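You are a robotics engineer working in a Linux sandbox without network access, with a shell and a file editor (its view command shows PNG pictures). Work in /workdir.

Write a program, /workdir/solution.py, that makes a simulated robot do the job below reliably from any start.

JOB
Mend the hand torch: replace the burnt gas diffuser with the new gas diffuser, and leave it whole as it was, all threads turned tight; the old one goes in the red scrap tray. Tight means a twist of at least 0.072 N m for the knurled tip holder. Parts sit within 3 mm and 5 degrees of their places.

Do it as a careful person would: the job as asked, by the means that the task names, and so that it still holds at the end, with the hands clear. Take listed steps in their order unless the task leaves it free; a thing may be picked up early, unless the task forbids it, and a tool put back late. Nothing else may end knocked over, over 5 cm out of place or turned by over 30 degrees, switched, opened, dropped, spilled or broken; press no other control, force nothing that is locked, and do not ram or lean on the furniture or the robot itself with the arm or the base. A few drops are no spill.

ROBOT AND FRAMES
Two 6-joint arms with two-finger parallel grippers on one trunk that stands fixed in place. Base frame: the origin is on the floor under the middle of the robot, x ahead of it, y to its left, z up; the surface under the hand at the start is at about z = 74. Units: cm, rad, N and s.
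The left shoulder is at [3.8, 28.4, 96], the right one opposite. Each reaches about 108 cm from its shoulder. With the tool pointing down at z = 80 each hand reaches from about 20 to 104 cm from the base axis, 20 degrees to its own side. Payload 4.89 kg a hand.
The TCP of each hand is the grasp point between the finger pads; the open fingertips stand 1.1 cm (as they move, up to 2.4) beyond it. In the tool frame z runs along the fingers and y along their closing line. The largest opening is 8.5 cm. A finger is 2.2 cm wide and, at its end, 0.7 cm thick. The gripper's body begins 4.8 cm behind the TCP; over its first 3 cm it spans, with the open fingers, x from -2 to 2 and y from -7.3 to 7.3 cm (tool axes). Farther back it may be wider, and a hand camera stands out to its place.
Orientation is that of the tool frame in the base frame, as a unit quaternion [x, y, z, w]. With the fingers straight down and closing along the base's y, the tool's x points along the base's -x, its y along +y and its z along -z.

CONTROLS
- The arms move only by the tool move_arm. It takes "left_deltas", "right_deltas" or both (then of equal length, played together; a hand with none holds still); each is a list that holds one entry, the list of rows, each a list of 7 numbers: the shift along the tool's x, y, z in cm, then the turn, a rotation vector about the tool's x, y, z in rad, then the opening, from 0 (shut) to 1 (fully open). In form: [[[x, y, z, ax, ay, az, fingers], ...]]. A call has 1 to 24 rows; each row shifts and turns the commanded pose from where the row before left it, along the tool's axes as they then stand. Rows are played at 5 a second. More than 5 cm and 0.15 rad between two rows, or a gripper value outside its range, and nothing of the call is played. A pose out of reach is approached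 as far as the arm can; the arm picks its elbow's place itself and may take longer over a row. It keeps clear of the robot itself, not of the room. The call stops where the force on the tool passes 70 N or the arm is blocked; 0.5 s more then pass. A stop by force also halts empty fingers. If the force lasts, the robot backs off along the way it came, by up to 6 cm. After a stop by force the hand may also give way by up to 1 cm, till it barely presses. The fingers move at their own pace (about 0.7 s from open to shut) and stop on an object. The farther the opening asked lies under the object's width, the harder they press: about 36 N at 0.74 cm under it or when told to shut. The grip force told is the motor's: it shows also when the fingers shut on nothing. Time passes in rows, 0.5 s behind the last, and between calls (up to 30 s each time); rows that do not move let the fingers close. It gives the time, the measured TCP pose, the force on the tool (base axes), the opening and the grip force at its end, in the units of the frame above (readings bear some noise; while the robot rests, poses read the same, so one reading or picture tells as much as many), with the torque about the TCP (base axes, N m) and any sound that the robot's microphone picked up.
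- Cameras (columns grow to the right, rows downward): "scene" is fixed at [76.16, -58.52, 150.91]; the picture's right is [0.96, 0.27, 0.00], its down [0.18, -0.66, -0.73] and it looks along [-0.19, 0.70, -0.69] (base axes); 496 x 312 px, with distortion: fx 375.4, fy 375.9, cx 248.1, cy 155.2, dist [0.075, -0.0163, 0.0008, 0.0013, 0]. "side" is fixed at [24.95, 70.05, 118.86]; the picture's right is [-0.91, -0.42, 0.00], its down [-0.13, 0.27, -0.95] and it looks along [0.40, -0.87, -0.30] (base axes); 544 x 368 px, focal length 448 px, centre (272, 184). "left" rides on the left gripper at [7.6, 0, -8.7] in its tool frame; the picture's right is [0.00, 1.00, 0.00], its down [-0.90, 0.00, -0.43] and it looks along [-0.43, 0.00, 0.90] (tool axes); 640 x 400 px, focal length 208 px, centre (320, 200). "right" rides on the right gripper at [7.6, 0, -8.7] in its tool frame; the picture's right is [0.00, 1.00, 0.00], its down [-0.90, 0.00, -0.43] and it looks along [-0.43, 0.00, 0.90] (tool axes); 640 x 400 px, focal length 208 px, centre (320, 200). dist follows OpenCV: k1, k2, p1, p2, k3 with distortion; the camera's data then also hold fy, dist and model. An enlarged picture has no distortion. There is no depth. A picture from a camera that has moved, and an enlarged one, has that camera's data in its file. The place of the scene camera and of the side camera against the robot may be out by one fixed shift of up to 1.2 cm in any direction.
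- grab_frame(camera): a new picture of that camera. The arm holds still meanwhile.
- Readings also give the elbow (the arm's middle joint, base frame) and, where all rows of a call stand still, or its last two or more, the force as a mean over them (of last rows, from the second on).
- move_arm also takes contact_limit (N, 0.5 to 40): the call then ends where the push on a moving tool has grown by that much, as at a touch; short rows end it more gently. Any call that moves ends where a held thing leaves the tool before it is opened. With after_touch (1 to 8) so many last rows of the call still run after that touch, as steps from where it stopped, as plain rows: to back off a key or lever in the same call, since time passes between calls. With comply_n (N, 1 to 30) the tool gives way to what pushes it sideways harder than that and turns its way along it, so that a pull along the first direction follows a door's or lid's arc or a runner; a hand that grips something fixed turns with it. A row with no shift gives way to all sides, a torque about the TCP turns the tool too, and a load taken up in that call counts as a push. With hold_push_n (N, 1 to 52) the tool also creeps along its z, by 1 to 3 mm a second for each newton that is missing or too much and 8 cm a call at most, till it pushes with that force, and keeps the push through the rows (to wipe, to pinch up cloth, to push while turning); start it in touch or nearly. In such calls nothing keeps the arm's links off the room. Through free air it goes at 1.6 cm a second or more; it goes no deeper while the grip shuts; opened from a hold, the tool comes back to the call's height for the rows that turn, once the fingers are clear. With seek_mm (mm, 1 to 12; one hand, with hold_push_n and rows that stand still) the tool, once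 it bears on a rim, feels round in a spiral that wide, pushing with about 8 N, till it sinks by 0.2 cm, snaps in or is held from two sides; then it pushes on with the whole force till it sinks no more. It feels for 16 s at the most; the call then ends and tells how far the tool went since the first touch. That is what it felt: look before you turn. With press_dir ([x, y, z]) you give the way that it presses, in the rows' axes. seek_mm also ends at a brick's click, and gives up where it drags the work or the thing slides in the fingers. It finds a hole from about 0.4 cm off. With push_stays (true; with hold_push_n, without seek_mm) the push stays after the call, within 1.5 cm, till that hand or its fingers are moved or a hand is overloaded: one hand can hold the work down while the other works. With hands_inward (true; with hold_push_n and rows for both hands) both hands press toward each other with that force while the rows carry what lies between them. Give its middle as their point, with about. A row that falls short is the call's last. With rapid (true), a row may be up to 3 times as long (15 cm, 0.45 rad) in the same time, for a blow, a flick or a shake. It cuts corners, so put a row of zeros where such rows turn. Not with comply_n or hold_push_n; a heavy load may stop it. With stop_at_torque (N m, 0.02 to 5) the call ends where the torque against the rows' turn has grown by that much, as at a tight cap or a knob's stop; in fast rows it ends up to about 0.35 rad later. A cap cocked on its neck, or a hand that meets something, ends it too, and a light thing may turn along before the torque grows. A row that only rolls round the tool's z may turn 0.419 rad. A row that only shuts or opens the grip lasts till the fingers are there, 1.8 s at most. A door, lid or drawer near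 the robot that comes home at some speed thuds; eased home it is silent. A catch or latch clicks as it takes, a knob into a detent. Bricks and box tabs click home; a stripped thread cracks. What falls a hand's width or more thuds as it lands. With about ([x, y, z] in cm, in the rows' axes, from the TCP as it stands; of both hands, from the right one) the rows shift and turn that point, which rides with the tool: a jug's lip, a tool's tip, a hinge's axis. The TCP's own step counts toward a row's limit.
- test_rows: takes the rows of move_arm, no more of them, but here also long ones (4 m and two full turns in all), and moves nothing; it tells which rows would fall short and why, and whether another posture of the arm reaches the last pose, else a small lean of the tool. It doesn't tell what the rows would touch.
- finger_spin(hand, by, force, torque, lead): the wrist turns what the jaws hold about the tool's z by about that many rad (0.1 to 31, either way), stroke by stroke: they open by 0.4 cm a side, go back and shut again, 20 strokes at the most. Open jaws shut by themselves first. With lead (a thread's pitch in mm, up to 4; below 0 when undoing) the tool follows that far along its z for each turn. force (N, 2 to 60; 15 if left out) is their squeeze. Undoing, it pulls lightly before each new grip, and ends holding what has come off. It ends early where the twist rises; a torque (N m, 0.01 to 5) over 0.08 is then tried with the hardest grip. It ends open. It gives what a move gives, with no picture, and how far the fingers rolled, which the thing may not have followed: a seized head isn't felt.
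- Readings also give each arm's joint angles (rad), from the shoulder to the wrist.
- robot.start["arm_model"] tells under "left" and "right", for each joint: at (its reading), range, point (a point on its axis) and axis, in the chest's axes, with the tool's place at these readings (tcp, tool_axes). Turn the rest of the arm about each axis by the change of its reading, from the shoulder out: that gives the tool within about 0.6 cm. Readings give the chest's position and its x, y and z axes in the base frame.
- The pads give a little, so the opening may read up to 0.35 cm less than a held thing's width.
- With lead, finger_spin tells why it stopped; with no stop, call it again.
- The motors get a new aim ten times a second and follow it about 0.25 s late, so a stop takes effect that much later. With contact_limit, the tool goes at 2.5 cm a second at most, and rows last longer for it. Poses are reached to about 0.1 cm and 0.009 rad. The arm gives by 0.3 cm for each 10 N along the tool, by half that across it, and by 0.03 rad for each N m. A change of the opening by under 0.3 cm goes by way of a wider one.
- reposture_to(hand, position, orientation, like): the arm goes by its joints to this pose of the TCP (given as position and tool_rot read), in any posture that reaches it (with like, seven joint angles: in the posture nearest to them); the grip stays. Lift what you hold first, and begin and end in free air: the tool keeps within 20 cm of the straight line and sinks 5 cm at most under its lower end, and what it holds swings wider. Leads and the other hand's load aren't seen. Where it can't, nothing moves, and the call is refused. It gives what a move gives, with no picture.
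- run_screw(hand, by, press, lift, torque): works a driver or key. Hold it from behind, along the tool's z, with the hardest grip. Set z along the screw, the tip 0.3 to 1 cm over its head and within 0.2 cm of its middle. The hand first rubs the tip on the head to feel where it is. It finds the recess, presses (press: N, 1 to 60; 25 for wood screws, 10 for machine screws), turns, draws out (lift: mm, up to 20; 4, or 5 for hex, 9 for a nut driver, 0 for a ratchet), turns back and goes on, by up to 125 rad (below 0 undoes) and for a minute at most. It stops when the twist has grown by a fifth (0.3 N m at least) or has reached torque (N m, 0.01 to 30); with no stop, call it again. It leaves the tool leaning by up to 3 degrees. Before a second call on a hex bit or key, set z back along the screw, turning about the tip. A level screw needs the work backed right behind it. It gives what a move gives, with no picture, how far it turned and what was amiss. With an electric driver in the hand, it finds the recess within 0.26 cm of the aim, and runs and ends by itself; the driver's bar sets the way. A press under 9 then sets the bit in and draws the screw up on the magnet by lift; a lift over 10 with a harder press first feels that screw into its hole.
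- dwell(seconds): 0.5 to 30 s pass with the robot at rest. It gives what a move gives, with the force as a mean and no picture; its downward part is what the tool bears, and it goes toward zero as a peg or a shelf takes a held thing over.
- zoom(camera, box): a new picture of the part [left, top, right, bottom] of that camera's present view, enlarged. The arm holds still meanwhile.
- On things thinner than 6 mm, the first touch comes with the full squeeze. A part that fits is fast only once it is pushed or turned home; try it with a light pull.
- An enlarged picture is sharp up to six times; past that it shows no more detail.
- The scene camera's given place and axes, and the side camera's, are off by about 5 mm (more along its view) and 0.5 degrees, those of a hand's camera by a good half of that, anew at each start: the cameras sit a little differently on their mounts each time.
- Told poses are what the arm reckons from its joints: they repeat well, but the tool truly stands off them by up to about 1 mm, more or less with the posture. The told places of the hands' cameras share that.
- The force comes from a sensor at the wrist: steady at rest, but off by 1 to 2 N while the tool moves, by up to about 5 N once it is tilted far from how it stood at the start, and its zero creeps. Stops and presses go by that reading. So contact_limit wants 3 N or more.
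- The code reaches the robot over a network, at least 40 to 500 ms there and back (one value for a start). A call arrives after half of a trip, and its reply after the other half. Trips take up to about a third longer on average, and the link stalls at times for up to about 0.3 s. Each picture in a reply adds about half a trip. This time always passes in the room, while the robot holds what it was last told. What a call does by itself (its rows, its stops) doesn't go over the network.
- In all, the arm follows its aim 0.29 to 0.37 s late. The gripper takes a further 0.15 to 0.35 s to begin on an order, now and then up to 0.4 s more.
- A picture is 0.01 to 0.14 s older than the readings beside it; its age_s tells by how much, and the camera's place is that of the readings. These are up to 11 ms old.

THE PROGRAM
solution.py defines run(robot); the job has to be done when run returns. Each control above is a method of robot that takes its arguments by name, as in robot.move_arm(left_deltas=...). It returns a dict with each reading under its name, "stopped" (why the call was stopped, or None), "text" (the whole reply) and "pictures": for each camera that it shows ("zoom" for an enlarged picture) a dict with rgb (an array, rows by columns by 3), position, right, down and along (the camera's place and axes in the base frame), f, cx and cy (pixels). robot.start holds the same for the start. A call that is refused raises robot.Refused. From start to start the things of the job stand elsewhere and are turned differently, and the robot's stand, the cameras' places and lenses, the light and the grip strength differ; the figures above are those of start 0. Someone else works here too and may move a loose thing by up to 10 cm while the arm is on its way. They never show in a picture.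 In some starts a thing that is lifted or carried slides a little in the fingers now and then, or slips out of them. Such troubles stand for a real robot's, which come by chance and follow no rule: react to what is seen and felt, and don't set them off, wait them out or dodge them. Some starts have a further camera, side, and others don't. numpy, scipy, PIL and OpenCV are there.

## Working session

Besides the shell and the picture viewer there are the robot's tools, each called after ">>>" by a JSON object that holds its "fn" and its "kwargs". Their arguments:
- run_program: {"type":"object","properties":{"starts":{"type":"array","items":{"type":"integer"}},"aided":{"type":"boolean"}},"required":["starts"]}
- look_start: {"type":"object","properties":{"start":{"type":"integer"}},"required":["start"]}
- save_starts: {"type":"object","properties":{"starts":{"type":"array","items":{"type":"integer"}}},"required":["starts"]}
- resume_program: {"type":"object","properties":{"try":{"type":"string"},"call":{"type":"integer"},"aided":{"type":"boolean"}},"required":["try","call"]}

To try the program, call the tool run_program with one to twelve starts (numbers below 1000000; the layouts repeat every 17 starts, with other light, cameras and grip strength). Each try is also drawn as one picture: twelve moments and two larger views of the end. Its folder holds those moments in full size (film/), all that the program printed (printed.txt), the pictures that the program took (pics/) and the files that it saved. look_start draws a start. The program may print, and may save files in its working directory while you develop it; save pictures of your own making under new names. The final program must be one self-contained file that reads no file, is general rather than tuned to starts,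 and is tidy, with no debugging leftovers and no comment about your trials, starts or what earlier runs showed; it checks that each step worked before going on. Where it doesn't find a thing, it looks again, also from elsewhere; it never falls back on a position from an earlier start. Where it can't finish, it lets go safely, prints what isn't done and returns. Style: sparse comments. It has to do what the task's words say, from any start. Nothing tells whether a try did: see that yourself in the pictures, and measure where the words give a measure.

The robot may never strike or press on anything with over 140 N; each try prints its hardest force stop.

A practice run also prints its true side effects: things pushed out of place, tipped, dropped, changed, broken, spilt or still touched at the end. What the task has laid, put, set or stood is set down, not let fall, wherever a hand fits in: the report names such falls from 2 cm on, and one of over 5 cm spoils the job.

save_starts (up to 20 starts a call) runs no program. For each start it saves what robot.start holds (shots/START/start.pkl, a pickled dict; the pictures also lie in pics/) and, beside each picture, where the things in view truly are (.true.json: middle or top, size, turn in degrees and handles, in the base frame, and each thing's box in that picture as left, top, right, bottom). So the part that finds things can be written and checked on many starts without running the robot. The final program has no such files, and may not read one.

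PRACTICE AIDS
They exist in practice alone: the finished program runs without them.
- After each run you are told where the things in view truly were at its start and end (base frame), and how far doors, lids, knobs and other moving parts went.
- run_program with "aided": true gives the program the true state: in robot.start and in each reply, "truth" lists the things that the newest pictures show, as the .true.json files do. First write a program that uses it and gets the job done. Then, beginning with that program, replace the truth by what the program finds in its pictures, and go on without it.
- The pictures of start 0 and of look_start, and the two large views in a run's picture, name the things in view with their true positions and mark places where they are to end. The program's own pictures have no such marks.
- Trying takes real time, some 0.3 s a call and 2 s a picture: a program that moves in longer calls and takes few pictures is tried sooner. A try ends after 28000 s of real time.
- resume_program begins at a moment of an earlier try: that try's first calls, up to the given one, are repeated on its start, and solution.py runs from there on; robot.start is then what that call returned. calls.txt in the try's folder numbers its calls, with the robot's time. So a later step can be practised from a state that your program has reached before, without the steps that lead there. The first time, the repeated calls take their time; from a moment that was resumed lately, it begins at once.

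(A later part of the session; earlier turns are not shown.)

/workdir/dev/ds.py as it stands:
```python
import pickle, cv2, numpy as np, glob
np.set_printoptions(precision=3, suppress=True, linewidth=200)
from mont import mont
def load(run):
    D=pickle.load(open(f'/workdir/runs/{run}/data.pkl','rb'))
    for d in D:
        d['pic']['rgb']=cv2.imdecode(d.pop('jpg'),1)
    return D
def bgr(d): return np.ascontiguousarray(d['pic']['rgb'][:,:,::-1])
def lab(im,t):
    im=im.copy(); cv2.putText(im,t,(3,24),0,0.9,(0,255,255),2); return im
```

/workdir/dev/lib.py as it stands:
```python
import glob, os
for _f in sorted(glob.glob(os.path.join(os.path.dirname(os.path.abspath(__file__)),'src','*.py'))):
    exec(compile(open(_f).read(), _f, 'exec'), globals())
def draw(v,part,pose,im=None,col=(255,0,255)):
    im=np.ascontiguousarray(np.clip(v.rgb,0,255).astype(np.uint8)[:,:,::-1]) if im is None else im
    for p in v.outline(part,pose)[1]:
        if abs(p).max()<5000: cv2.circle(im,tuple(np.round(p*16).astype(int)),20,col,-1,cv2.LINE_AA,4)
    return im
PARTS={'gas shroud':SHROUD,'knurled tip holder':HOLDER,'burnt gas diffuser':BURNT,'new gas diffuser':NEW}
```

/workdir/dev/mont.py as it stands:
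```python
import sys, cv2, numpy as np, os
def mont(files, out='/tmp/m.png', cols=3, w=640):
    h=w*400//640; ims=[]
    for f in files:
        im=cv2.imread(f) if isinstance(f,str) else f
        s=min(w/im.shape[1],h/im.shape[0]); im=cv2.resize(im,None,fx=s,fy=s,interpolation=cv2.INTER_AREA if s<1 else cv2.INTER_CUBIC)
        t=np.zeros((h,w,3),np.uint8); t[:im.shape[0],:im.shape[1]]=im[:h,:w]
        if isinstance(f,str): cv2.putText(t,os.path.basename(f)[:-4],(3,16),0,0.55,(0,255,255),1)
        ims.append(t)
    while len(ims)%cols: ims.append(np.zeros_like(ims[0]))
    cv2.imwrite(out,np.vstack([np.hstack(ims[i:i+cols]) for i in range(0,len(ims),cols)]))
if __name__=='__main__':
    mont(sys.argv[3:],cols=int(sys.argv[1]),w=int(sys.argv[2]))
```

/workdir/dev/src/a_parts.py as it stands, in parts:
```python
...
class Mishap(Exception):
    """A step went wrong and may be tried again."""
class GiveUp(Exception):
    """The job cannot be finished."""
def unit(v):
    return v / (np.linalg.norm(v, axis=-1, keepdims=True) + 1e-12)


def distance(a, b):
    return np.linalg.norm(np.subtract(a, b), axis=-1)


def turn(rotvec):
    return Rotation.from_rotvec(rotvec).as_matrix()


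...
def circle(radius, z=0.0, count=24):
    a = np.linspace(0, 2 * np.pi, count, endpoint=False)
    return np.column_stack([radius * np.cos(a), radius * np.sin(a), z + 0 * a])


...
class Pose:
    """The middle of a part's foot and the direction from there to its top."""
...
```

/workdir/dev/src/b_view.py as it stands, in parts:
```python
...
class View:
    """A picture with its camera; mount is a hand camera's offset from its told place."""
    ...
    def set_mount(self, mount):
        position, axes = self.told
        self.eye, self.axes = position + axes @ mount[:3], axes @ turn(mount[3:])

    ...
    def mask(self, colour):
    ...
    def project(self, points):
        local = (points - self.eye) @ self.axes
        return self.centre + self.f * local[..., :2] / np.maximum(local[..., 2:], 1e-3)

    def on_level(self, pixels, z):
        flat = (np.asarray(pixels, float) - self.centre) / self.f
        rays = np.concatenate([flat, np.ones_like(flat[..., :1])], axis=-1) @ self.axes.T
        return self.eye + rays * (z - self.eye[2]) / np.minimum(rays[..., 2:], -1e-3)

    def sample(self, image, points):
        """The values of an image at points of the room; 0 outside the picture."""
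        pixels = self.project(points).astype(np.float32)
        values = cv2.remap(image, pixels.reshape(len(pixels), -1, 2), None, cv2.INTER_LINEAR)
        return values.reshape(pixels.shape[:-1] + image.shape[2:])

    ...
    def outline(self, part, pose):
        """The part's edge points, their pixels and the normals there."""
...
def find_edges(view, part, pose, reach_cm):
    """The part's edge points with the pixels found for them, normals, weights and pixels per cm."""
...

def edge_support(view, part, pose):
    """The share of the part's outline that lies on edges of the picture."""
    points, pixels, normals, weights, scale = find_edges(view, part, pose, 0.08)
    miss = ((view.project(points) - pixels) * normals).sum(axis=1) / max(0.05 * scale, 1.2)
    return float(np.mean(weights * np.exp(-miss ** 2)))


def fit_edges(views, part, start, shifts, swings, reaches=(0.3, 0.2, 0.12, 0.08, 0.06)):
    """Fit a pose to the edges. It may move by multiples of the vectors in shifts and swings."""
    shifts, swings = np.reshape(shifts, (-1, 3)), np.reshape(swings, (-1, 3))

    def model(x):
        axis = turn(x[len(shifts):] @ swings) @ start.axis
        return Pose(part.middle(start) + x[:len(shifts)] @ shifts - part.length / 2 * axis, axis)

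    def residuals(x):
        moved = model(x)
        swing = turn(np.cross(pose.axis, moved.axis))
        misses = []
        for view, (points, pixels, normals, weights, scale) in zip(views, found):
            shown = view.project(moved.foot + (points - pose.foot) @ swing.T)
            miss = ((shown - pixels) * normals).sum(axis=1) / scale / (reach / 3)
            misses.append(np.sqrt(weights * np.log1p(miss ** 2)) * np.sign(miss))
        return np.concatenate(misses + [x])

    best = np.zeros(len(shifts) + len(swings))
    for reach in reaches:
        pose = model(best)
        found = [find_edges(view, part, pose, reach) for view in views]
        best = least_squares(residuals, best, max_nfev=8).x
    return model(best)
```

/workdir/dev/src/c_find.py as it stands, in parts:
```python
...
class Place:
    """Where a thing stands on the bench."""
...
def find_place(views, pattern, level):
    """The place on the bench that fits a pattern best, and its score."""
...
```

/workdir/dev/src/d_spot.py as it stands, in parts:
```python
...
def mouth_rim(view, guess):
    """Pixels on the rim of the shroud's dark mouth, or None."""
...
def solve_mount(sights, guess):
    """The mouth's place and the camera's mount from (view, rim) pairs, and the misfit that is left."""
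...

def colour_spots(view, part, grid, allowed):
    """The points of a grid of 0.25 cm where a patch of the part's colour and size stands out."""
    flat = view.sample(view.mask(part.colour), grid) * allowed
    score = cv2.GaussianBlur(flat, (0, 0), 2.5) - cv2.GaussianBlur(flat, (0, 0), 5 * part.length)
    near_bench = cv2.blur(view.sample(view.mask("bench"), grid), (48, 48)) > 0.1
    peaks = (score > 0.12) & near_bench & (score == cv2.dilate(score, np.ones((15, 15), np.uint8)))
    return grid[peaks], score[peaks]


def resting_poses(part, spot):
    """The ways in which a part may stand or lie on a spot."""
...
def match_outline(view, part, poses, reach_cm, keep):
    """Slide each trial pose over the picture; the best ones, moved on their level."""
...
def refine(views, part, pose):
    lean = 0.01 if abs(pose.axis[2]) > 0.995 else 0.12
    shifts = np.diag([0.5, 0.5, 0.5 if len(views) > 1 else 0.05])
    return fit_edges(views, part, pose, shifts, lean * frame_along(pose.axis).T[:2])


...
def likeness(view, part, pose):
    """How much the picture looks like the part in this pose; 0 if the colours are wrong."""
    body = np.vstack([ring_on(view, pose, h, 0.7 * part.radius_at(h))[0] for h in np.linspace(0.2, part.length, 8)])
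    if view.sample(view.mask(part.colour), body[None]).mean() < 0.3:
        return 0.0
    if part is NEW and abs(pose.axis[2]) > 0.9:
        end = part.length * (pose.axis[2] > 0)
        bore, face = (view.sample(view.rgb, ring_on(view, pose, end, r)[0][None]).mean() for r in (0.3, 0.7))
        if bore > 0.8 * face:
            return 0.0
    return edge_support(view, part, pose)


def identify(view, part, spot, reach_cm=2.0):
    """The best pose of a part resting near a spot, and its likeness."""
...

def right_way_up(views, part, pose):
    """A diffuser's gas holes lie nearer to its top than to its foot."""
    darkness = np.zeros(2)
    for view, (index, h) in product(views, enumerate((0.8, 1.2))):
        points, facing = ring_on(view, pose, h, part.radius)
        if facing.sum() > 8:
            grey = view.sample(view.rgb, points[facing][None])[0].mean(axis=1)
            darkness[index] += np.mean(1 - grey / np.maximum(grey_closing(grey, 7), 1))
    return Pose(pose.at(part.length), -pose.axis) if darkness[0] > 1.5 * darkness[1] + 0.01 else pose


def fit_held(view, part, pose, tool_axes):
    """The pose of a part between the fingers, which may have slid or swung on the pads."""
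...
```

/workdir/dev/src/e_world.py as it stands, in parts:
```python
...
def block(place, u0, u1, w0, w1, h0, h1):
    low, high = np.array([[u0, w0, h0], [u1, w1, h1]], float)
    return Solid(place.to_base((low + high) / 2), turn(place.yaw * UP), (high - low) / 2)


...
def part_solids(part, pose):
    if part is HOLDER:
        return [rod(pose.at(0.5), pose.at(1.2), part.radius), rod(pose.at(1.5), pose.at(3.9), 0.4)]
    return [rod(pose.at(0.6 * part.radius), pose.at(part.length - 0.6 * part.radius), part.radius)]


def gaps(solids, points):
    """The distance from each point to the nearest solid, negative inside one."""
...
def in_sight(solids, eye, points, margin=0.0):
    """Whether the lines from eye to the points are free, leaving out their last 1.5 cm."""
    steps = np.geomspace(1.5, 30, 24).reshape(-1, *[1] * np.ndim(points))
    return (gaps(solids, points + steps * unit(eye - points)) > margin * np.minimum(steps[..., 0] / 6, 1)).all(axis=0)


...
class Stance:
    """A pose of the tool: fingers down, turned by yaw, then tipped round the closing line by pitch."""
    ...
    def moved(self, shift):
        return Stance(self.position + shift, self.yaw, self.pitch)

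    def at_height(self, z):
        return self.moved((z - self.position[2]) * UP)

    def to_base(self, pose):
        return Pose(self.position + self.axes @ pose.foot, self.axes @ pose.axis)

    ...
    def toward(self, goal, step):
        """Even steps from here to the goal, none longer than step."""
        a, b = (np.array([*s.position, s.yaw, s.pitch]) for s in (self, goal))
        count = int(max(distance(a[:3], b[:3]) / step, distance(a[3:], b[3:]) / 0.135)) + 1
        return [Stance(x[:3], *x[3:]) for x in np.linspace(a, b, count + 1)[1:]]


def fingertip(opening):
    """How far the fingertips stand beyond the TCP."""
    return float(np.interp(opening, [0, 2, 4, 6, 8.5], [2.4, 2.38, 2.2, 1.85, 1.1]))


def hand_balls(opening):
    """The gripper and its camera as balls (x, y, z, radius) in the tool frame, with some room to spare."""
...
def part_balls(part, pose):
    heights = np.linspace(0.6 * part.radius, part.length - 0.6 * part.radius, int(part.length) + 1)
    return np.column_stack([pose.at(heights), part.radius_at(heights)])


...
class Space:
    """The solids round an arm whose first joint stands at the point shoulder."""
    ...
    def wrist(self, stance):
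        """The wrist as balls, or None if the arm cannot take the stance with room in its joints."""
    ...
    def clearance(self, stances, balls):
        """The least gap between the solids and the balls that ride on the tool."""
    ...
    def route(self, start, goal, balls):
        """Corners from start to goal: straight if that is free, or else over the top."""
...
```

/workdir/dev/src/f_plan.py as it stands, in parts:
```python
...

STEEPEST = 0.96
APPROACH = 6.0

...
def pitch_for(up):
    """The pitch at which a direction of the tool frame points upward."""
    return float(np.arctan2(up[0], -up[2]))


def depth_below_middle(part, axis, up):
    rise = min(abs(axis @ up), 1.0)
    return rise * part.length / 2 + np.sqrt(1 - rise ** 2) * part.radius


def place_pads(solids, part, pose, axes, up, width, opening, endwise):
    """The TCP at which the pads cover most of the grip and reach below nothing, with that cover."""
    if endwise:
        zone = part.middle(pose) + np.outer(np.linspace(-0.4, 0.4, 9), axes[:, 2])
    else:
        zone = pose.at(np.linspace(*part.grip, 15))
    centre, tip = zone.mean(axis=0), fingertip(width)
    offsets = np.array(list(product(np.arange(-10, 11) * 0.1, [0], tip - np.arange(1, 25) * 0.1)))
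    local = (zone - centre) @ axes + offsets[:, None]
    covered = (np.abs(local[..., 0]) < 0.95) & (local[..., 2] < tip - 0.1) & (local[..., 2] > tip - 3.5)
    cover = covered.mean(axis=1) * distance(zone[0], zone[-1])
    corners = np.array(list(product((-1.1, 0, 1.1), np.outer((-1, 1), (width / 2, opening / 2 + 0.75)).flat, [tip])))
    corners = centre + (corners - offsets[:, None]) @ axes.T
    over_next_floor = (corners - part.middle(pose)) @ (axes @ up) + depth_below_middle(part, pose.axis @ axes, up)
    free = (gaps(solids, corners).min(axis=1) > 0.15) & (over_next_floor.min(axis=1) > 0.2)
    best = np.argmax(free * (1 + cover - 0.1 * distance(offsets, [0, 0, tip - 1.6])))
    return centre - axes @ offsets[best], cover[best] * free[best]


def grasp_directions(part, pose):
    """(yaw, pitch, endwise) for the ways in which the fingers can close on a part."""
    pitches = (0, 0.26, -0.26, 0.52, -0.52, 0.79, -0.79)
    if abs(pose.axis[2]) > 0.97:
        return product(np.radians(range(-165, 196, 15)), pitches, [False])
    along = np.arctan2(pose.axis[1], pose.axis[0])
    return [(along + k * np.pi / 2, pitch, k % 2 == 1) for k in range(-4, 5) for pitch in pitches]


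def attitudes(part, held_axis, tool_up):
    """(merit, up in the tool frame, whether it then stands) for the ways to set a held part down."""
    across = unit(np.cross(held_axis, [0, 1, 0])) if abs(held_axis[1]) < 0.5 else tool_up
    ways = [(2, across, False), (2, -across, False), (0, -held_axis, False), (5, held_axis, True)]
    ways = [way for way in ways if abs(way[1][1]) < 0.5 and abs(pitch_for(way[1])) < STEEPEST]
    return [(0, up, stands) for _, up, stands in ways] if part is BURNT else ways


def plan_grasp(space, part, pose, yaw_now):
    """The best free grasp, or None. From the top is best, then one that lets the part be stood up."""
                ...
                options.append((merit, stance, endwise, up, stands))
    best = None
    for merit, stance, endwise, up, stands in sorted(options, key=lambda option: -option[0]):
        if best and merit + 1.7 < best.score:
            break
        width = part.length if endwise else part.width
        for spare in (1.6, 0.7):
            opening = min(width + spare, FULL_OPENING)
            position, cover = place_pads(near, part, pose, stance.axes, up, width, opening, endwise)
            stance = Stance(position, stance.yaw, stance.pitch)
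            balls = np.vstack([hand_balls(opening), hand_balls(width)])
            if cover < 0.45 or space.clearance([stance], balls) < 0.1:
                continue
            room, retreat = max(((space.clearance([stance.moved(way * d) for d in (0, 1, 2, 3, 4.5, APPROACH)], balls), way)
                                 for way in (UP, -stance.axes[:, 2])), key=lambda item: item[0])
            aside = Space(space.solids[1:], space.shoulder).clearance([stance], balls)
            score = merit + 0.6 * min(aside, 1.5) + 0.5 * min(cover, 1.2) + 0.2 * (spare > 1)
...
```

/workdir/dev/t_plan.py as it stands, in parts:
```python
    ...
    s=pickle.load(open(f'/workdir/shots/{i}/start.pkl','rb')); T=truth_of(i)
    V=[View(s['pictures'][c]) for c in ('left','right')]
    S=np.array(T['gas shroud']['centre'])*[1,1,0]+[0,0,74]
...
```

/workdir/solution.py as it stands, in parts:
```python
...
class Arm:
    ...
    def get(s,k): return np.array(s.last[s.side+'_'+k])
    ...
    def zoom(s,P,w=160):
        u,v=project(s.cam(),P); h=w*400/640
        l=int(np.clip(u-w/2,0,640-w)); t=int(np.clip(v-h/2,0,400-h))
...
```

```bash
cd /workdir/dev; python3 - <<'E'
p='src/d_spot.py'; s=open(p).read()
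s=s.replace('''def colour_spots(view, part, grid, allowed):
    """The points of a grid of 0.25 cm where a patch of the part's colour and size stands out."""
    flat = view.sample(view.mask(part.colour), grid) * allowed
''','''def colour_spots(view, part, z):
    """The points of a level where a patch of the part's colour and size stands out, and how clearly."""
    grid = np.stack(np.meshgrid(np.arange(22, 106, 0.25), np.arange(-56, 50, 0.25), [z]), axis=-1)[:, :, 0]
    flat = view.sample(view.mask(part.colour), grid)
''')
a=s.index('    return edge_support(view, part, pose)\n\n\ndef identify'); b=s.index('def right_way_up')
s=s[:a]+'''    points, hits = edge_hits(view, part, pose)
    heights = (points - pose.foot) @ pose.axis / part.length
    left = (points - pose.foot) @ np.cross(pose.axis, view.eye - pose.foot) > 0
    sides = (heights < 0.15, heights > 0.85, left, ~left)
    return (2 * hits.mean() + min(hits[side].mean() for side in sides if side.sum() > 4)) / 3


def identify(view, part, spot, reach_cm=2.0):
    """(likeness, pose) for the ways in which a part may rest near a spot, best first."""
    poses = [refine([view], part, pose) for pose in match_outline(view, part, resting_poses(part, spot), reach_cm, 5)]
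    return sorted(((likeness(view, part, pose), pose) for pose in poses), key=lambda item: -item[0])


def triangulate(views, part, poses):
    """(likeness, pose) that fits two views best, from the poses that were found in the first."""
    fits = []
    for pose in poses + [Pose(poses[0].at(part.length), -poses[0].axis)] * (part is SHROUD):
        ray = views[0].eye - part.middle(pose)
        slid = [Pose(pose.foot + ray * rise / ray[2], pose.axis) for rise in np.arange(-0.9, 2.0, 0.15)]
        fit = refine(views, part, max(slid, key=lambda trial: edge_support(views[1], part, trial)))
        fits.append((np.mean([likeness(view, part, fit) for view in views]), fit))
    return max(fits, key=lambda item: item[0])


'''+s[b:]
open(p,'w').write(s)
p='src/b_view.py'; s=open(p).read()
a=s.index('def edge_support'); b=s.index('def fit_edges')
s=s[:a]+'''def edge_hits(view, part, pose):
    """The part's edge points, and how well each lies on an edge of the picture."""
    points, pixels, normals, weights, scale = find_edges(view, part, pose, 0.08)
    miss = ((view.project(points) - pixels) * normals).sum(axis=1) / max(0.05 * scale, 1.2)
    return points, weights * np.exp(-miss ** 2)


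def edge_support(view, part, pose):
    return edge_hits(view, part, pose)[1].mean()


'''+s[b:]
open(p,'w').write(s)

p='src/f_plan.py'; s=open(p).read()
s=s.replace("pitches = (0, 0.26, -0.26, 0.52, -0.52, 0.79, -0.79)","pitches = (0, 0.2, -0.2, 0.4, -0.4, 0.62, -0.62, 0.79, -0.79, 0.95, -0.95)")
s=s.replace("ways = [way for way in ways if abs(way[1][1]) < 0.5 and abs(pitch_for(way[1])) < STEEPEST]","ways = [way for way in ways if abs(way[1][1]) < 0.5 and PITCH_RANGE[0] < pitch_for(way[1]) < PITCH_RANGE[1]]")
s=s.replace("STEEPEST = 0.96\n","PITCH_RANGE = (-0.8, 0.97)  # for setting down; below 0 the camera hangs under the hand\n")
s=s.replace("(over_next_floor.min(axis=1) > 0.2)","(over_next_floor.min(axis=1) > 0.05 + 0.2 * (abs(up[0]) < 0.1))")
open(p,'w').write(s)
E
cat > src/g_hand.py <<'E'


# ---------------------------------------------------------------- moving an arm

class Hand:
    """One arm with its gripper and camera. It knows which part it holds, and how."""

    def __init__(self, robot, side):
        self.robot, self.side, self.reply = robot, side, robot.start
        self.opening = FULL_OPENING
        self.part = self.held = self.width = None
        self.mount, self.gain = np.zeros(6), None

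    def read(self, name):
        return np.array(self.reply[f"{self.side}_{name}"])

    @property
    def axes(self):
        return Rotation.from_quat(self.read("tool_rot")).as_matrix()

    @property
    def stance(self):
        axes, joints = self.axes, self.read("joint angles")
        yaw = np.arctan2(-axes[0, 1], axes[1, 1])
        wound = (joints[0] - joints[6]) * (1 if self.side == "right" else -1)
        yaw += 2 * np.pi * np.round((wound - yaw) / (2 * np.pi))
        return Stance(self.read("position"), yaw, np.arctan2(axes[2, 0], -axes[2, 2]))

    @property
    def load(self):
        """The held part's pose in the base frame."""
        return Pose(self.read("position") + self.axes @ self.held.foot, self.axes @ self.held.axis)

    def balls(self):
        if self.part:
            return np.vstack([hand_balls(self.width), part_balls(self.part, self.held)])
        return hand_balls(self.opening)

    def row(self, shift=(0, 0, 0), spin=(0, 0, 0)):
        return [float(value) for value in (*shift, *spin, self.opening / FULL_OPENING)]

    def play(self, rows, **options):
        """Play rows; False if something stopped them."""
        for first in range(0, len(rows), 24):
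            self.reply = self.robot.move_arm(**{f"{self.side}_deltas": [rows[first:first + 24]]}, **options)
            stopped = self.reply["stopped"]
            if self.part and ("left the tool" in (stopped or "") or self.read("opening") < self.width - 0.5):
                name, self.part = self.part.name, None
                raise Mishap(f"the {name} slipped out of the fingers")
            if stopped:
                return False
        return True

    def follow(self, corners, step=3.5, **options):
        rows, last, axes = [], self.stance, self.axes
        for corner in corners:
            for stance in last.toward(corner, step):
                rows.append(self.row((stance.position - last.position) @ axes,
                                     Rotation.from_matrix(axes.T @ stance.axes).as_rotvec()))
                last, axes = stance, stance.axes
            rows.append(self.row())
        return self.play(rows, **options)

    def go(self, corners, tolerance=0.3):
        """Move through free air and come to rest at the last corner."""
        goal = corners[-1]
        for _ in range(4):
            if not self.follow(corners):
                raise Mishap("the hand met something")
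            tip_error = distance(self.read("position") + 3 * self.axes[:, 2], goal.position + 3 * goal.axes[:, 2])
            error = max(tip_error, 2 * Rotation.from_matrix(self.axes.T @ goal.axes).magnitude())
            if error < tolerance:
                return
            corners = [goal]
        if error > 0.5:
            raise Mishap("the hand did not reach its aim")

    def feel(self, shift, step=0.4, force=5.0):
        """Move slowly by a shift in the base frame; True if the hand touched something on the way."""
        count = int(np.linalg.norm(shift) / step) + 1
        return not self.play([self.row(shift @ self.axes / count)] * count, contact_limit=force)

    def set_opening(self, opening):
        if abs(opening - self.opening) > 0.01 or abs(opening - self.read("opening")) > 0.3:
            self.opening = opening
            self.play([self.row()])

    def grip(self, part, pose, width):
        """Close on a part; False if what the fingers meet is not as wide as it should be."""
        self.opening = width - 0.85
        self.play([self.row()])
        if abs(self.read("opening") - width) > 0.17 + 0.03 * width or self.read("grasp_force") < 5:
            return False
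        self.part, self.width = part, width
        self.held = Pose((pose.foot - self.read("position")) @ self.axes * [1, 0, 1], pose.axis @ self.axes)
        if width == part.length:
            self.held = Pose(self.held.foot - part.length / 2 * self.held.axis, self.held.axis)
        return True

    def release(self, opening):
        self.part = None
        self.set_opening(min(opening, FULL_OPENING))

    def spin(self, **options):
        """Turn what is between the jaws; how far the fingers rolled, and why they stopped."""
        self.part = None
        self.reply = self.robot.finger_spin(hand=self.side, force=20, **options)
        self.opening = min(float(self.read("opening")), FULL_OPENING)
        return self.reply["stopped"] or ""

    def picture(self):
        return View(self.robot.grab_frame(camera=self.side)["pictures"][self.side], self.mount, self.gain)

    def close_up(self, point, span):
        """An enlarged picture of span cm round a point."""
        x, y, z = ((point - self.read("position")) @ self.axes - CAMERA) @ CAMERA_AXES
        height = int(np.clip(208 * span / z, 70, 400)) // 5 * 5
        width = height * 8 // 5
        left = int(np.clip(320 + 208 * x / z - width / 2, 0, 640 - width))
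        top = int(np.clip(200 + 208 * y / z - height / 2, 0, 400 - height))
        reply = self.robot.zoom(camera=self.side, box=[left, top, left + width, top + height])
        return View(reply["pictures"]["zoom"], self.mount, self.gain)
E
cat > src/h_bench.py <<'E'


# ---------------------------------------------------------------- looking over the bench

class Bench:
    """What is known of the things on the bench, and the ways to look for them."""

    FURNITURE = {"cradle": (CRADLE, cradle_solids), "tray": (TRAY, tray_solids),
                 "peg plate": (PEG_PLATE, peg_plate_solids), "leaflet": (LEAFLET, leaflet_solids)}

    def __init__(self, robot, hand):
        self.hand = hand
        self.shoulder = np.add(robot.start["chest position"], robot.start["arm_model"][hand.side]["point"][0])
        self.level = BENCH_Z
        self.places = {}
        self.poses = {}
        self.views = []

    def solids(self, but=()):
        solids = [block(Place(self.level * UP, 0), 0, 200, -200, 200, -10, 0)]
        for name, place in self.places.items():
            solids += self.FURNITURE[name][1](place) if name not in but else []
        for part, pose in self.poses.items():
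            solids += part_solids(part, pose) if part not in but else []
        return solids

    def space(self, but=()):
        return Space(self.solids(but), self.shoulder)

    def torch(self, height):
        """The point of the torch head's axis at a height over the bench."""
        return self.places["cradle"].to_base(height * UP)

    def local(self, name, point):
        place = self.places[name]
        return (point - place.origin) @ turn(place.yaw * UP)

    def covers(self, name, point, u0, u1, w):
        if name not in self.places:
            return False
        u, across, _ = self.local(name, point)
        return u0 < u < u1 and abs(across) < w

    def floor_under(self, point):
        tops = [0.6 * self.covers("cradle", point, -4, 19, 4), 0.8 * self.covers("peg plate", point, -9, 9, 2.5),
                0.4 * self.covers("tray", point, -6, 6, 4.5)]
        return np.array([point[0], point[1], self.level + max(tops)])

    def travel(self, goal, tolerance=0.3):
        self.hand.go(self.space().route(self.hand.stance, goal, self.hand.balls()), tolerance)

    def place_furniture(self, views, names):
        """Update the places of those things that the views show well; their names."""
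        found = []
        for name in names:
            place, score = find_place(views, self.FURNITURE[name][0], self.level)
            if score > 0.5:
                self.places[name] = place
                found.append(name)
        return found

    def lookouts(self, near):
        """Stances high over the bench, beginning with the one that best sees a point."""
        points = [self.torch(32) + [x, y, 0] for x, y in product((-16, 3), (-20, -2, 16))]
        stances = [Stance(point) for point in sorted(points, key=lambda point: distance(point, near + [3, -4, 0]))]
        return [stance for stance in stances if self.space().wrist(stance) is not None]

    def survey(self, start_views):
        """Find the furniture, and the torch head precisely."""
        views = list(start_views)
        for spot in ([55, -20, 112], [70, 0, 112], [50, 15, 112], None):
            if "cradle" in self.place_furniture(views, self.FURNITURE):
                break
            if spot is None:
                raise GiveUp("the torch was not found")
            self.travel(Stance(np.array(spot, float)))
            views = [self.hand.picture()]
        self.hand.gain = views[-1].gain
        self.views = []
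        for offset in ([-12, -16, 0], [0, -6, 0], [-6, 12, 0]):
            self.travel(Stance(self.torch(32) + offset))
            self.views.append(self.hand.picture())
        mouth = self.calibrate()
        self.level = mouth[2] - MOUTH_HEIGHT
        for view in self.views:
            view.set_mount(self.hand.mount)
        self.place_furniture(self.views, self.FURNITURE)
        self.places["cradle"].origin = mouth - MOUTH_HEIGHT * UP

    def calibrate(self):
        """Look at the shroud's mouth from all round, to fix both its place and the camera's mount."""
        guess, sights = self.torch(MOUTH_HEIGHT), []
        for yaw, pitch, offset in ((0, 0, (0, 0, 12)), (0, 0, (-4, 6, 6)), (0, 0, (-4, -6, 6)), (0, 0.45, (0, 0, 6)),
                                   (0, -0.45, (0, 0, 6)), (-1.57, 0, (0, 0, 6)), (1.57, 0, (0, 0, 6)), (0, 0, (0, 0, 6))):
            stance = Stance(guess, yaw, pitch)
            stance = stance.moved(-stance.axes @ offset)
            if self.space().clearance([stance], self.hand.balls()) > 1:
                self.travel(stance)
                view = self.hand.close_up(guess, 6)
                rim = mouth_rim(view, guess)
                if rim is not None:
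                    sights.append((view, rim))
                    guess = view.on_level(rim, guess[2]).mean(axis=0)
        if len(sights) < 5:
            raise Mishap("the shroud's mouth was not seen well")
        mouth, mount, misfit = solve_mount(sights, guess)
        if misfit > 0.05:
            raise Mishap("the views of the shroud's mouth disagree")
        self.hand.mount = mount
        return mouth

    def viewpoint(self, part, point, unlike=None):
        """The nearest free stance with a clear view of a point, from another side than the eye unlike."""
        now, space, options = self.hand.stance, self.space(but=[part]), []
        for yaw, x, y, height in product(np.arange(-3, 4) * 0.8, (1.5, 8), (-7, 0, 7), (11, 17, 25, 33)):
            stance = Stance(point, yaw)
            stance = stance.moved(-stance.axes @ [x, y, height + part.length / 2])
            eye = stance.position + stance.axes @ CAMERA
            if unlike is None or distance(unit(eye - point), unit(unlike - point)) > 0.38:
                options.append((height + x / 2 + 0.25 * distance(stance.position, now.position) + 3 * abs(yaw - now.yaw)
                                + 2 * abs(yaw), stance, eye))
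        options.sort(key=lambda option: option[0])
        for margin, (_, stance, eye) in product((1.5, 0.5, -0.3), options):
            if in_sight(space.solids, eye, point, margin) and self.space().clearance([stance], self.hand.balls()) > 1.6:
                return stance
        return None

    def measure(self, part, spot):
        """The pose of a part that rests near a spot, from two close looks; None if it is not there."""
        point, views = spot + 1.2 * UP, []
        for _ in range(2):
            stance = self.viewpoint(part, point, views[0].eye if views else None)
            if stance is None:
                return None
            self.travel(stance)
            views.append(self.hand.close_up(point, 5 + 1.3 * part.length))
            if len(views) == 1:
                matches = identify(views[0], part, spot, 1.5 + 0.2 * part.length)
                if matches[0][0] < 0.35:
                    return None
                point = part.middle(matches[0][1])
        score, pose = triangulate(views, part, [pose for _, pose in matches[:3]])
        if score < 0.5 or gaps(self.solids(but=[part, "peg plate"]), part.middle(pose)) < 0.2:
            return None
        if abs(pose.axis[2]) > 0.995:
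            pose = Pose(part.middle(pose) - part.length / 2 * np.sign(pose.axis[2]) * UP, np.sign(pose.axis[2]) * UP)
        return right_way_up(views, part, pose) if part is NEW else pose

    def spots(self, view, part):
        """The places where a full picture may show a part, likeliest first."""
        points, scores = colour_spots(view, part, self.level + 1.2)
        seen = in_sight(self.solids(but=[part, "peg plate", "tray"]), view.eye, points, 0.2)
        pale = part in (NEW, SHROUD)
        return [self.floor_under(points[k]) for k in np.argsort(-scores)
                if seen[k] and not (pale and self.covers("cradle", points[k], -4.2, 19.2, 4.2))][:6]

    def search(self, part, near):
        """Look for a part from one lookout after another, and last on the cradle's pale plate."""
        tried = []
        for stance in self.lookouts(near):
            self.travel(stance)
            view = self.hand.picture()
            self.views = self.views[-3:] + [view]
            likely = []
            for spot in self.spots(view, part):
                if all(distance(spot, other) > 1.5 for other in tried):
                    close = self.hand.close_up(spot + UP, 5 + 1.3 * part.length)
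                    likely.append(identify(close, part, spot, 1.5 + 0.3 * part.length)[0])
                    if likely[-1][0] > 0.7:
                        break
            for score, pose in sorted(likely, key=lambda item: -item[0]):
                if score > 0.4:
                    tried.append(self.floor_under(part.middle(pose)))
                    pose = self.measure(part, tried[-1])
                    if pose:
                        return pose
        for u, w in product((-2, 1.5, 5, 8.5, 12), (-2, 2)):
            pose = self.measure(part, self.places["cradle"].to_base([u, w, 0.6]))
            if pose:
                return pose
        return None

    def locate(self, part, near):
        """The present pose of a loose part; where it was last seen comes first."""
        pose = None
        if part in self.poses:
            near = part.middle(self.poses[part])
            pose = self.measure(part, self.floor_under(near))
        if pose is None:
            self.poses.pop(part, None)
            pose = self.search(part, near)
        if pose is None:
            raise Mishap(f"the {part.name} was not found")
        self.poses[part] = pose
        return pose

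    def free_spots(self, near):
        """Bare places on the bench with room round them, nearest first."""
        points = np.array(list(product(np.arange(36, 86, 2.0), np.arange(-36, 22, 2.0), [self.level])))
        patch = points[:, None] + np.vstack([circle(radius, count=12) for radius in (1, 3, 5)])
        bare = np.max([view.sample(view.mask("bench"), patch) for view in self.views], axis=0).min(axis=1) > 0.5
        room = gaps(self.solids()[1:], points + 2 * UP)
        cost = distance(points, near * [1, 1, 0] + self.level * UP) + 3 * np.maximum(9 - room, 0)
        return [points[k] for k in np.argsort(cost) if bare[k] and room[k] > 5]
E
cat > src/i_job.py <<'E'


# ---------------------------------------------------------------- the job

class Job:
    def __init__(self, robot):
        self.robot = robot
        self.hand = Hand(robot, "right")
        self.bench = Bench(robot, self.hand)
        self.near_torch = {SHROUD, HOLDER, BURNT}  # the parts that are on the torch or may have fallen back on it

    def steps(self):
        return [("find the torch and the new gas diffuser", self.prepare),
                ("take off the gas shroud", lambda: self.remove(SHROUD)),
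                ("unscrew the tip holder", lambda: self.remove(HOLDER)),
                ("put the burnt gas diffuser in the scrap tray", self.scrap),
                ("fit the new gas diffuser", self.fit_diffuser),
                ("screw the tip holder on tight", self.fit_holder),
                ("press the gas shroud on", self.fit_shroud),
                ("check the scrap tray", self.scrap)]

    def attempt(self, step):
        for _ in range(7):
            try:
                return step()
            except (Mishap, self.robot.Refused) as trouble:
                print(f"Trouble: {trouble}.")
                self.back_off()
        raise GiveUp("a step failed too often")

    def back_off(self):
        hand = self.hand
        try:
            if not hand.part:
                hand.set_opening(min(max(hand.opening, hand.read("opening")) + 1.5, FULL_OPENING))
            hand.feel(-APPROACH * hand.axes[:, 2], 0.5, 15)
        except Mishap as trouble:
            print(f"Trouble: {trouble}.")

    def prepare(self):
        left = Hand(self.robot, "left")
        left.go([Stance(np.array([48.0, 45.0, 118.0]))], 1.0)
        self.bench.survey(View(self.robot.start["pictures"][side]) for side in ("left", "right"))
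        self.bench.locate(NEW, self.bench.torch(0) - [0, 10, 0])

    # ------------------------------------------------------------ loose parts

    def pick_up(self, part):
        """Take a loose part; how it was grasped."""
        hand, bench = self.hand, self.bench
        pose = bench.locate(part, hand.stance.position)
        space = bench.space(but=[part])
        space.solids = [s for s in space.solids if distance(s.centre[:2], part.middle(pose)[:2]) > 0.5 or s.radius == 0]
        grasp = plan_grasp(space, part, pose, hand.stance.yaw)
        if grasp is None:
            raise Mishap(f"the fingers find no room round the {part.name}")
        hand.set_opening(grasp.opening)
        bench.travel(grasp.stance.moved(APPROACH * grasp.retreat), 0.05)
        view = hand.close_up(part.middle(pose), 3 + part.length)
        if in_sight(space.solids, view.eye, part.middle(pose), 1.0):
            if likeness(view, part, refine([view], part, pose)) < 0.25:
                raise Mishap(f"the {part.name} is no longer where it was")
        hand.feel(grasp.stance.position - hand.stance.position, 0.5)
        if distance(hand.stance.position, grasp.stance.position) > 0.3:
            raise Mishap(f"the fingers touched something by the {part.name}")
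        if not hand.grip(part, pose, grasp.width):
            raise Mishap(f"the fingers missed the {part.name}")
        del bench.poses[part]
        self.up = grasp.up
        hand.follow([hand.stance.moved(APPROACH * grasp.retreat)], 1.5)
        return grasp

    def check_grip(self):
        """See how the held part sits in the fingers now."""
        hand = self.hand
        view = hand.close_up(hand.part.middle(hand.load), 2.5 + 0.8 * hand.part.length)
        seen = fit_held(view, hand.part, hand.load, hand.axes)
        sunk = (hand.part.middle(seen) - hand.part.middle(hand.load)) @ hand.axes[:, 2]
        if abs(sunk) < 0.35:
            ray = hand.part.middle(seen) - view.eye
            seen = Pose(seen.foot - ray * sunk / (ray @ hand.axes[:, 2]), seen.axis)
        if edge_support(view, hand.part, seen) > 0.4:
            before = hand.held.axis
            hand.held = Pose((seen.foot - hand.read("position")) @ hand.axes, seen.axis @ hand.axes)
            self.up = turn(np.cross(before, hand.held.axis)) @ self.up

    def stance_over(self, point, yaw):
        """The stance in which the held part rests on a point, the right way up."""
        part, held = self.hand.part, self.hand.held
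        stance = Stance(np.zeros(3), yaw, pitch_for(self.up))
        middle = point + depth_below_middle(part, held.axis, self.up) * UP
        return stance.moved(middle - stance.axes @ part.middle(held))

    def lower(self, point, yaw):
        """Set the held part down on a point and draw back."""
        hand, bench, part = self.hand, self.bench, self.hand.part
        bench.travel(self.stance_over(point, yaw).moved(3 * UP))
        self.check_grip()
        goal = self.stance_over(point, yaw)
        hand.go([goal.moved(1.2 * UP)], 0.1)
        touched = hand.feel(-1.5 * UP, 0.25) or hand.feel(-0.6 * UP, 0.2)
        if not touched or hand.stance.position[2] > goal.position[2] + 0.6:
            raise Mishap(f"the {part.name} did not come to rest where it should")
        bench.poses[part] = hand.load
        hand.release(hand.width + 1.4)
        hand.go([hand.stance.moved(APPROACH * unit(UP - hand.axes[:, 2]))])

    def set_aside(self):
        """Set the held part down on a bare place from which it can be taken up well."""
        hand, bench = self.hand, self.bench
        space, balls = bench.space(), hand_balls(hand.width + 1.4)
        yaws = sorted(np.arange(-6, 8) * 0.4, key=lambda yaw: abs(yaw) + 0.3 * abs(yaw - hand.stance.yaw))
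        for point, yaw in product(bench.free_spots(hand.stance.position)[:150], yaws):
            stance = self.stance_over(point, yaw)
            stances = [stance, stance.moved(APPROACH * unit(UP - stance.axes[:, 2]))]
            if (Space(space.solids[1:], space.shoulder).clearance(stances, balls) > 2.5
                    and space.clearance([stance.moved(0.4 * UP)], balls) > 0):
                pose = stance.to_base(hand.held)
                again = plan_grasp(space, hand.part, pose, yaw)
                if again and (again.stands or pose.axis[2] < -0.9):
                    return self.lower(point, yaw)
        raise Mishap(f"there is no bare place for the {hand.part.name}")

    def fetch(self, part):
        """End with the part held from its top, standing it up first if need be."""
        for _ in range(4):
            if not self.hand.part:
                self.pick_up(part)
            if self.hand.held.axis[2] < -0.95:
                return
            self.set_aside()
        raise Mishap(f"the {part.name} could not be taken from its top")

    # ------------------------------------------------------------ at the torch

    def grip_on_torch(self, part, lifted=0.0):
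        """Close the fingers where the part belongs; whether it is there."""
        hand, bench = self.hand, self.bench
        pose = Pose(bench.torch(part.seat + lifted), UP)
        goal = Stance(pose.at(part.grip[0] + fingertip(part.width)))
        hand.set_opening(part.width + 1.6)
        if distance(hand.stance.position[:2], goal.position[:2]) > 0.5:
            bench.travel(Stance(bench.torch(MOUTH_HEIGHT + 4)))
        hand.go([goal.at_height(hand.stance.position[2])], 0.04)
        hand.feel(goal.position - hand.stance.position, 0.5)
        if distance(hand.stance.position, goal.position) > 0.4:
            raise Mishap("the fingers touched something on the torch")
        hand.go([goal], 0.04)
        self.up = -UP
        if hand.grip(part, pose, part.width):
            return True
        hand.set_opening(part.width + 1.6)
        self.rise()
        return False

    def rise(self):
        """Go straight up till the fingers and what they hold are clear of the torch."""
        hand = self.hand
        below = max(2.4, hand.held.foot[2] if hand.part else 0)
        hand.follow([hand.stance.at_height(self.bench.torch(MOUTH_HEIGHT + 2 + below)[2])], 2.0)

    def unscrew(self):
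        hand = self.hand
        held = hand.held
        for _ in range(4):
            if "come off" in hand.spin(by=-31, lead=-1.25):
                break
        if not hand.grip(HOLDER, hand.stance.to_base(held), HOLDER.width):
            raise Mishap("the tip holder is not in the fingers")
        if hand.feel(1.2 * UP, 0.15, 8):
            hand.release(HOLDER.width + 1.6)
            raise Mishap("the tip holder is still on its thread")

    def take_off(self, part):
        """End with the part in the hand, from the torch or from where it has fallen."""
        if self.hand.part:
            return
        if part in self.near_torch and self.grip_on_torch(part):
            if part is HOLDER:
                self.unscrew()
            elif self.hand.feel(1.2 * UP, 0.2, 30 if part is SHROUD else 10) and part is BURNT:
                self.hand.release(part.width + 1.6)
                raise Mishap(f"the {part.name} is stuck")
            self.rise()
            self.near_torch.discard(part) if False else None
        else:
            self.near_torch.discard(part)
            self.pick_up(part)

    def remove(self, part):
        if part not in self.bench.poses:
            self.take_off(part)
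            self.set_aside()
        self.near_torch.discard(part)

    def find_tray(self):
        """Look at the tray from over it, till it is seen where it was thought to be."""
        bench = self.bench
        lookouts = bench.lookouts(bench.places.get("tray", bench.places["cradle"]).origin)
        for _ in range(4):
            before = bench.places.get("tray")
            if before:
                bench.travel(Stance(before.to_base([0, 0, 20]) - [4, 0, 0]))
            if before and bench.place_furniture([self.hand.picture()], ["tray"]):
                if distance(before.origin, bench.places["tray"].origin) < 1.5:
                    return
            else:
                bench.travel(lookouts.pop(0))
                bench.place_furniture([self.hand.picture()], ["tray"])
        raise Mishap("the scrap tray was not found")

    def scrap(self):
        hand, bench = self.hand, self.bench
        if BURNT not in bench.poses or not self.in_tray():
            self.take_off(BURNT)
            self.find_tray()
            space, balls = bench.space(), hand_balls(hand.width + 1.4)
            point = bench.places["tray"].to_base([0, 0, 0.4])
            yaw = max(np.arange(-6, 8) * 0.4, key=lambda yaw: -0.1 * abs(yaw) + min(
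                space.clearance([self.stance_over(point + 1.0 * UP, yaw)], balls), 1.0))
            self.lower(point, yaw)
            self.near_torch.discard(BURNT)
            if not self.in_tray():
                raise Mishap("the burnt gas diffuser is not in the tray")

    def in_tray(self):
        self.find_tray()
        pose = self.bench.locate(BURNT, self.bench.places["tray"].origin)
        return self.bench.covers("tray", BURNT.middle(pose), -5.2, 5.2, 3.7)

    def slide_on(self, part, entry, depth):
        """Bring a part over the torch and lower it till its foot is near the height depth."""
        hand, bench = self.hand, self.bench
        self.fetch(part)
        self.up = hand.held.axis
        self.near_torch.add(part)
        bench.travel(self.stance_over(bench.torch(MOUTH_HEIGHT + 2), 0))
        hand.go([self.stance_over(bench.torch(entry + 1.5), 0)])
        self.check_grip()
        hand.go([self.stance_over(bench.torch(entry + 0.6), 0)], 0.03)

        def left_to_go():
            return hand.load.foot[2] - bench.torch(depth)[2]

        hand.feel(-(left_to_go() + 0.2) * UP, 0.25)
        for _ in range(3):
            if left_to_go() < 0.25:
                return
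            hand.play([hand.row()] * 2, hold_push_n=10, seek_mm=4, press_dir=list(-UP @ hand.axes))
        if left_to_go() > 0.25:
            hand.follow([self.stance_over(bench.torch(entry + 1.5), 0)], 1.0)
            raise Mishap(f"the {part.name} did not go on")

    def is_on_torch(self, part, lifted=0.0):
        return not self.hand.part and part in self.near_torch and self.grip_on_torch(part, lifted)

    def fit_diffuser(self):
        if not self.is_on_torch(NEW):
            self.slide_on(NEW, STUD_TOP, NEW.seat)
        self.hand.release(NEW.width + 1.6)
        self.rise()
        self.confirm(NEW)

    def fit_holder(self):
        hand = self.hand
        if not self.is_on_torch(HOLDER, 0.4):
            self.slide_on(HOLDER, STUD_TOP, HOLDER.seat + 0.5)
            hand.release(HOLDER.width + 1.6)
            if not self.grip_on_torch(HOLDER, 0.5):
                raise Mishap("the tip holder fell off the stud")
        for _ in range(4):
            if "torque" in hand.spin(by=31, lead=1.25, torque=0.11):
                break
        else:
            raise Mishap("the tip holder does not come tight")
        hand.release(HOLDER.width + 1.6)
        self.rise()
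        self.confirm(HOLDER)

    def fit_shroud(self):
        hand = self.hand
        if not self.is_on_torch(SHROUD):
            self.slide_on(SHROUD, HOLDER.seat + HOLDER.length, SHROUD.seat + 0.4)
        hand.play([hand.row()] * 5, hold_push_n=20)
        hand.release(SHROUD.width + 1.6)
        self.rise()
        self.confirm(SHROUD)

    def confirm(self, part):
        """See from two sides that a part sits in its place on the torch."""
        bench, views = self.bench, []
        seated = Pose(bench.torch(part.seat), UP)
        self.hand.set_opening(FULL_OPENING)
        for side in (-5, 5):
            bench.travel(Stance(bench.torch(MOUTH_HEIGHT + 4.5) + [-3, side, 0]))
            views.append(self.hand.close_up(part.middle(seated), 2.5 + 0.8 * part.length))
        fits = [fit_edges(views, part, Pose(seated.at(rise), UP), np.diag([0.03, 0.03, 0.3]), [], (0.15, 0.08, 0.06))
                for rise in (0, 0.3, 0.6)]
        support, pose = max(((np.mean([edge_support(view, part, fit) for view in views]), fit) for fit in fits),
                            key=lambda item: item[0])
        if support < 0.45 or abs(pose.foot[2] - seated.foot[2]) > 0.2:
            raise Mishap(f"the {part.name} does not sit in its place")

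    def leave(self):
        hand = self.hand
        try:
            if hand.part:
                self.attempt(lambda: hand.part and self.set_aside())
            self.bench.travel(Stance(np.array([48.0, -22.0, 112.0])))
        except (Mishap, GiveUp, self.robot.Refused) as trouble:
            print(f"The hand could not be drawn clear: {trouble}.")


def run(robot):
    job = Job(robot)
    steps = job.steps()
    try:
        while steps:
            job.attempt(steps[0][1])
            steps.pop(0)
        print("The torch is mended.")
    except GiveUp as reason:
        print(f"Stopped, as {reason}. Not done: {'; '.join(name for name, _ in steps)}.")
    job.leave()
E
cat > debug.py <<'E'


# ======== development instrumentation ========
import time as _time, pickle as _pickle
np.set_printoptions(precision=2, suppress=True, linewidth=220)
_S = dict(t=0., n=0, truth={}, pics=0)
_NAMES = {SHROUD: 'gas shroud', HOLDER: 'knurled tip holder', BURNT: 'burnt gas diffuser', NEW: 'new gas diffuser'}
def _log(*a): print(f"[{_S['t']:.0f} #{_S['n']}]", *a)
class _Spy:
    def __init__(s, r): s._r = r; s.start = r.start; s.Refused = r.Refused
    def __getattr__(s, k):
        f = getattr(s._r, k)
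        def g(**kw):
            r = f(**kw); _S['n'] += 1; _S['t'] = r.get('time_s', _S['t'])
            for t in r.get('truth', []) or []: _S['truth'][t['name']] = t
            heard = [l for l in r['text'].split('\n') if l.startswith('heard')]
            opts = {a: b for a, b in kw.items() if 'deltas' not in a and a != 'press_dir'}
            if k not in ('zoom', 'grab_frame') and (r['stopped'] or heard or k != 'move_arm' or 'hold_push_n' in kw or _S.get('verbose')):
                extra = {a: r[a] for a in r if not a.startswith(('left', 'right', 'chest')) and a not in ('text', 'stopped', 'pictures', 'truth', 'time_s', 'heard')}
                _log('    ', k, opts, 'p', np.array(r['right_position']), 'F', np.array(r['right_ft_force']), 'M', np.array(r['right_moment']), 'o', r['right_opening'], (r['stopped'] or '')[-60:], heard, extra)
            return r
        return g
def _save(name, view, part=None, pose=None):
    im = np.ascontiguousarray(np.clip(view.rgb, 0, 255).astype(np.uint8)[:, :, ::-1])
    if pose is not None:
        for p in view.outline(part, pose)[1]:
            if abs(p).max() < 5000: cv2.circle(im, tuple(np.round(p * 16).astype(int)), 18, (255, 0, 255), -1, cv2.LINE_AA, 4)
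    cv2.imwrite(f"d{_S['n']:03d}_{name}.jpg", im, [1, 85])
def _wrap(owner, name, after=None, before=None):
    f = owner[name] if isinstance(owner, dict) else getattr(owner, name)
    def g(*a, **k):
        if before: before(*a, **k)
        r = f(*a, **k)
        if after: after(r, *a, **k)
        return r
    if isinstance(owner, dict): owner[name] = g
    else: setattr(owner, name, g)
_G = globals()
def _tr(part):
    t = _S['truth'].get(_NAMES[part]); return (np.array(t['centre']), t['tilt']) if t else ''
_wrap(_G, 'solve_mount', lambda r, s, g: _log('mount', len(s), r[0], r[1][:3], r[1][3:] * 1000, round(r[2], 3)))
_wrap(_G, 'identify', lambda r, v, part, spot, *a: (_log('  identify', part.name, spot, round(r[0][0], 2), part.middle(r[0][1]), r[0][1].axis), _save('id', v, part, r[0][1])))
_wrap(_G, 'triangulate', lambda r, v, part, *a: (_log(' triangulate', part.name, round(r[0], 2), part.middle(r[1]), r[1].axis, 'truth', _tr(part)), _save('tri', v[1], part, r[1])))
_wrap(_G, 'fit_held', lambda r, v, part, pose, ax: (_log(' held', part.name, round(edge_support(v, part, r), 2), 'shift', (part.middle(r) - part.middle(pose)) @ ax, 'axis', r.axis @ ax, 'was', pose.axis @ ax), _save('held', v, part, r)))
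_wrap(_G, 'find_place', lambda r, v, pat, l: _log('  place', [n for n, f in Bench.FURNITURE.items() if f[0] is pat][0], r[0].origin, round(np.degrees(r[0].yaw)), round(r[1], 2)))
_wrap(Hand, 'grip', lambda r, h, part, pose, w: _log(' grip', part.name, r, h.read('opening'), h.read('grasp_force'), 'at', h.stance.position, round(h.stance.yaw, 2), round(h.stance.pitch, 2), 'held', h.held.foot if r else ''))
_wrap(Hand, 'release', before=lambda h, o: _log(' release', h.part and (h.part.name, h.load.foot, h.load.axis), 'F', h.read('ft_force')))
_wrap(Bench, 'locate', lambda r, b, part, near: _log('located', part.name, part.middle(r), r.axis))
def _conf(r, views, part, start, shifts, swings, *a):
    if len(swings) == 0: _log('  confirm', part.name, r.foot, [round(edge_support(v, part, r), 2) for v in views]); _save('conf', views[0], part, r)
_wrap(_G, 'fit_edges', _conf)
_wrap(Job, 'attempt', before=lambda j, s: _log('STEP', s.__name__))
_run = run
def run(robot):
    t0 = _time.process_time()
    for t in robot.start.get('truth', []) or []: _S['truth'][t['name']] = t
    _run(_Spy(robot))
    _log('cpu', round(_time.process_time() - t0))
E
cat > build.sh <<'E'
#!/bin/bash
# build.sh [extra files]: the program, with optional development files after it
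cd /workdir/dev; cat src/*.py "$@" > ../solution.py; python3 -m py_compile ../solution.py && wc -l ../solution.py
E
chmod +x build.sh; ./build.sh debug.py; python3 t_id.py 2>&1 | tail -2; python3 t_plan.py | grep -v none | cut -c1-150 | grep -E '^(3| )'
```

```text
1486 ../solution.py
    ^^^
ValueError: too many values to unpack (expected 2)
    tip holder ----------EEEEEEEELLLLLLLLLLLLLLLLLLLLLL 0.3
    new gas diffuser ----------EEEEEEEELLLLLLLLLLLLLLSSSSSSSS 0.25
    gas shroud ----------EEEEEEEEEELLLLLLLLLLLSSSSSSSSS 0.26
    tip holder -----------------EEEEEEEELLLLLLLLLLLLLLL 0.36
    new gas diffuser ------------------EEEEEEELLLLLLLLLLSSSSS 0.35
    gas shroud ---------------------EEEEEEELLLLSSSSSSSS 0.41
3 (array([ 0.   , -1.693,  1.454]), np.float64(-1.57), 0.95, 3.55, array([0., 0., 1.]), array([-0.582, -0.   , -0.813]), True, np.False_, np.float64(5
    tip holder ----------------------EEEEEEELLLLLLLLLLL 0.45
    new gas diffuser -------------------EEEEEEEELLLLLLLLLSSSS 0.38
    gas shroud ------------------------EELLLLLLSSSSSSSS 0.37
```

```bash
cd /workdir/dev; wc -l src/*.py debug.py; python3 - <<'E'
from ds import *
from lib import *
sol=[block(Place(74*UP,0),0,200,-200,200,-10,0)]
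for ax,m in ((np.array([-1.,0,0]),.84),(unit(np.array([-1.,0,-.2])),.6)):
  pose=Pose(np.array([60,-10,74+m])-2.1*ax,ax)
  for yaw,pitch in ((0,.79),(0,.95),(np.pi,-.62),(np.pi,-.79),(np.pi,-.95),(0,-.79)):
    st=Stance(np.zeros(3),yaw,pitch)
    for merit,up,stands in attitudes(HOLDER,ax@st.axes,st.axes[2]):
        if stands: print(yaw,pitch,up,pitch_for(up),place_pads(sol,HOLDER,pose,st.axes,up,1.62,3.2,False))
E
```

```text
  126 src/a_parts.py
  140 src/b_view.py
   63 src/c_find.py
  160 src/d_spot.py
  189 src/e_world.py
  100 src/f_plan.py
  122 src/g_hand.py
  204 src/h_bench.py
  324 src/i_job.py
   58 debug.py
 1486 total
0 -0.79 [ 0.704  0.    -0.71 ] 0.7807963267948966 (array([ 58.884, -10.   ,  75.737]), np.float64(0.0))
```

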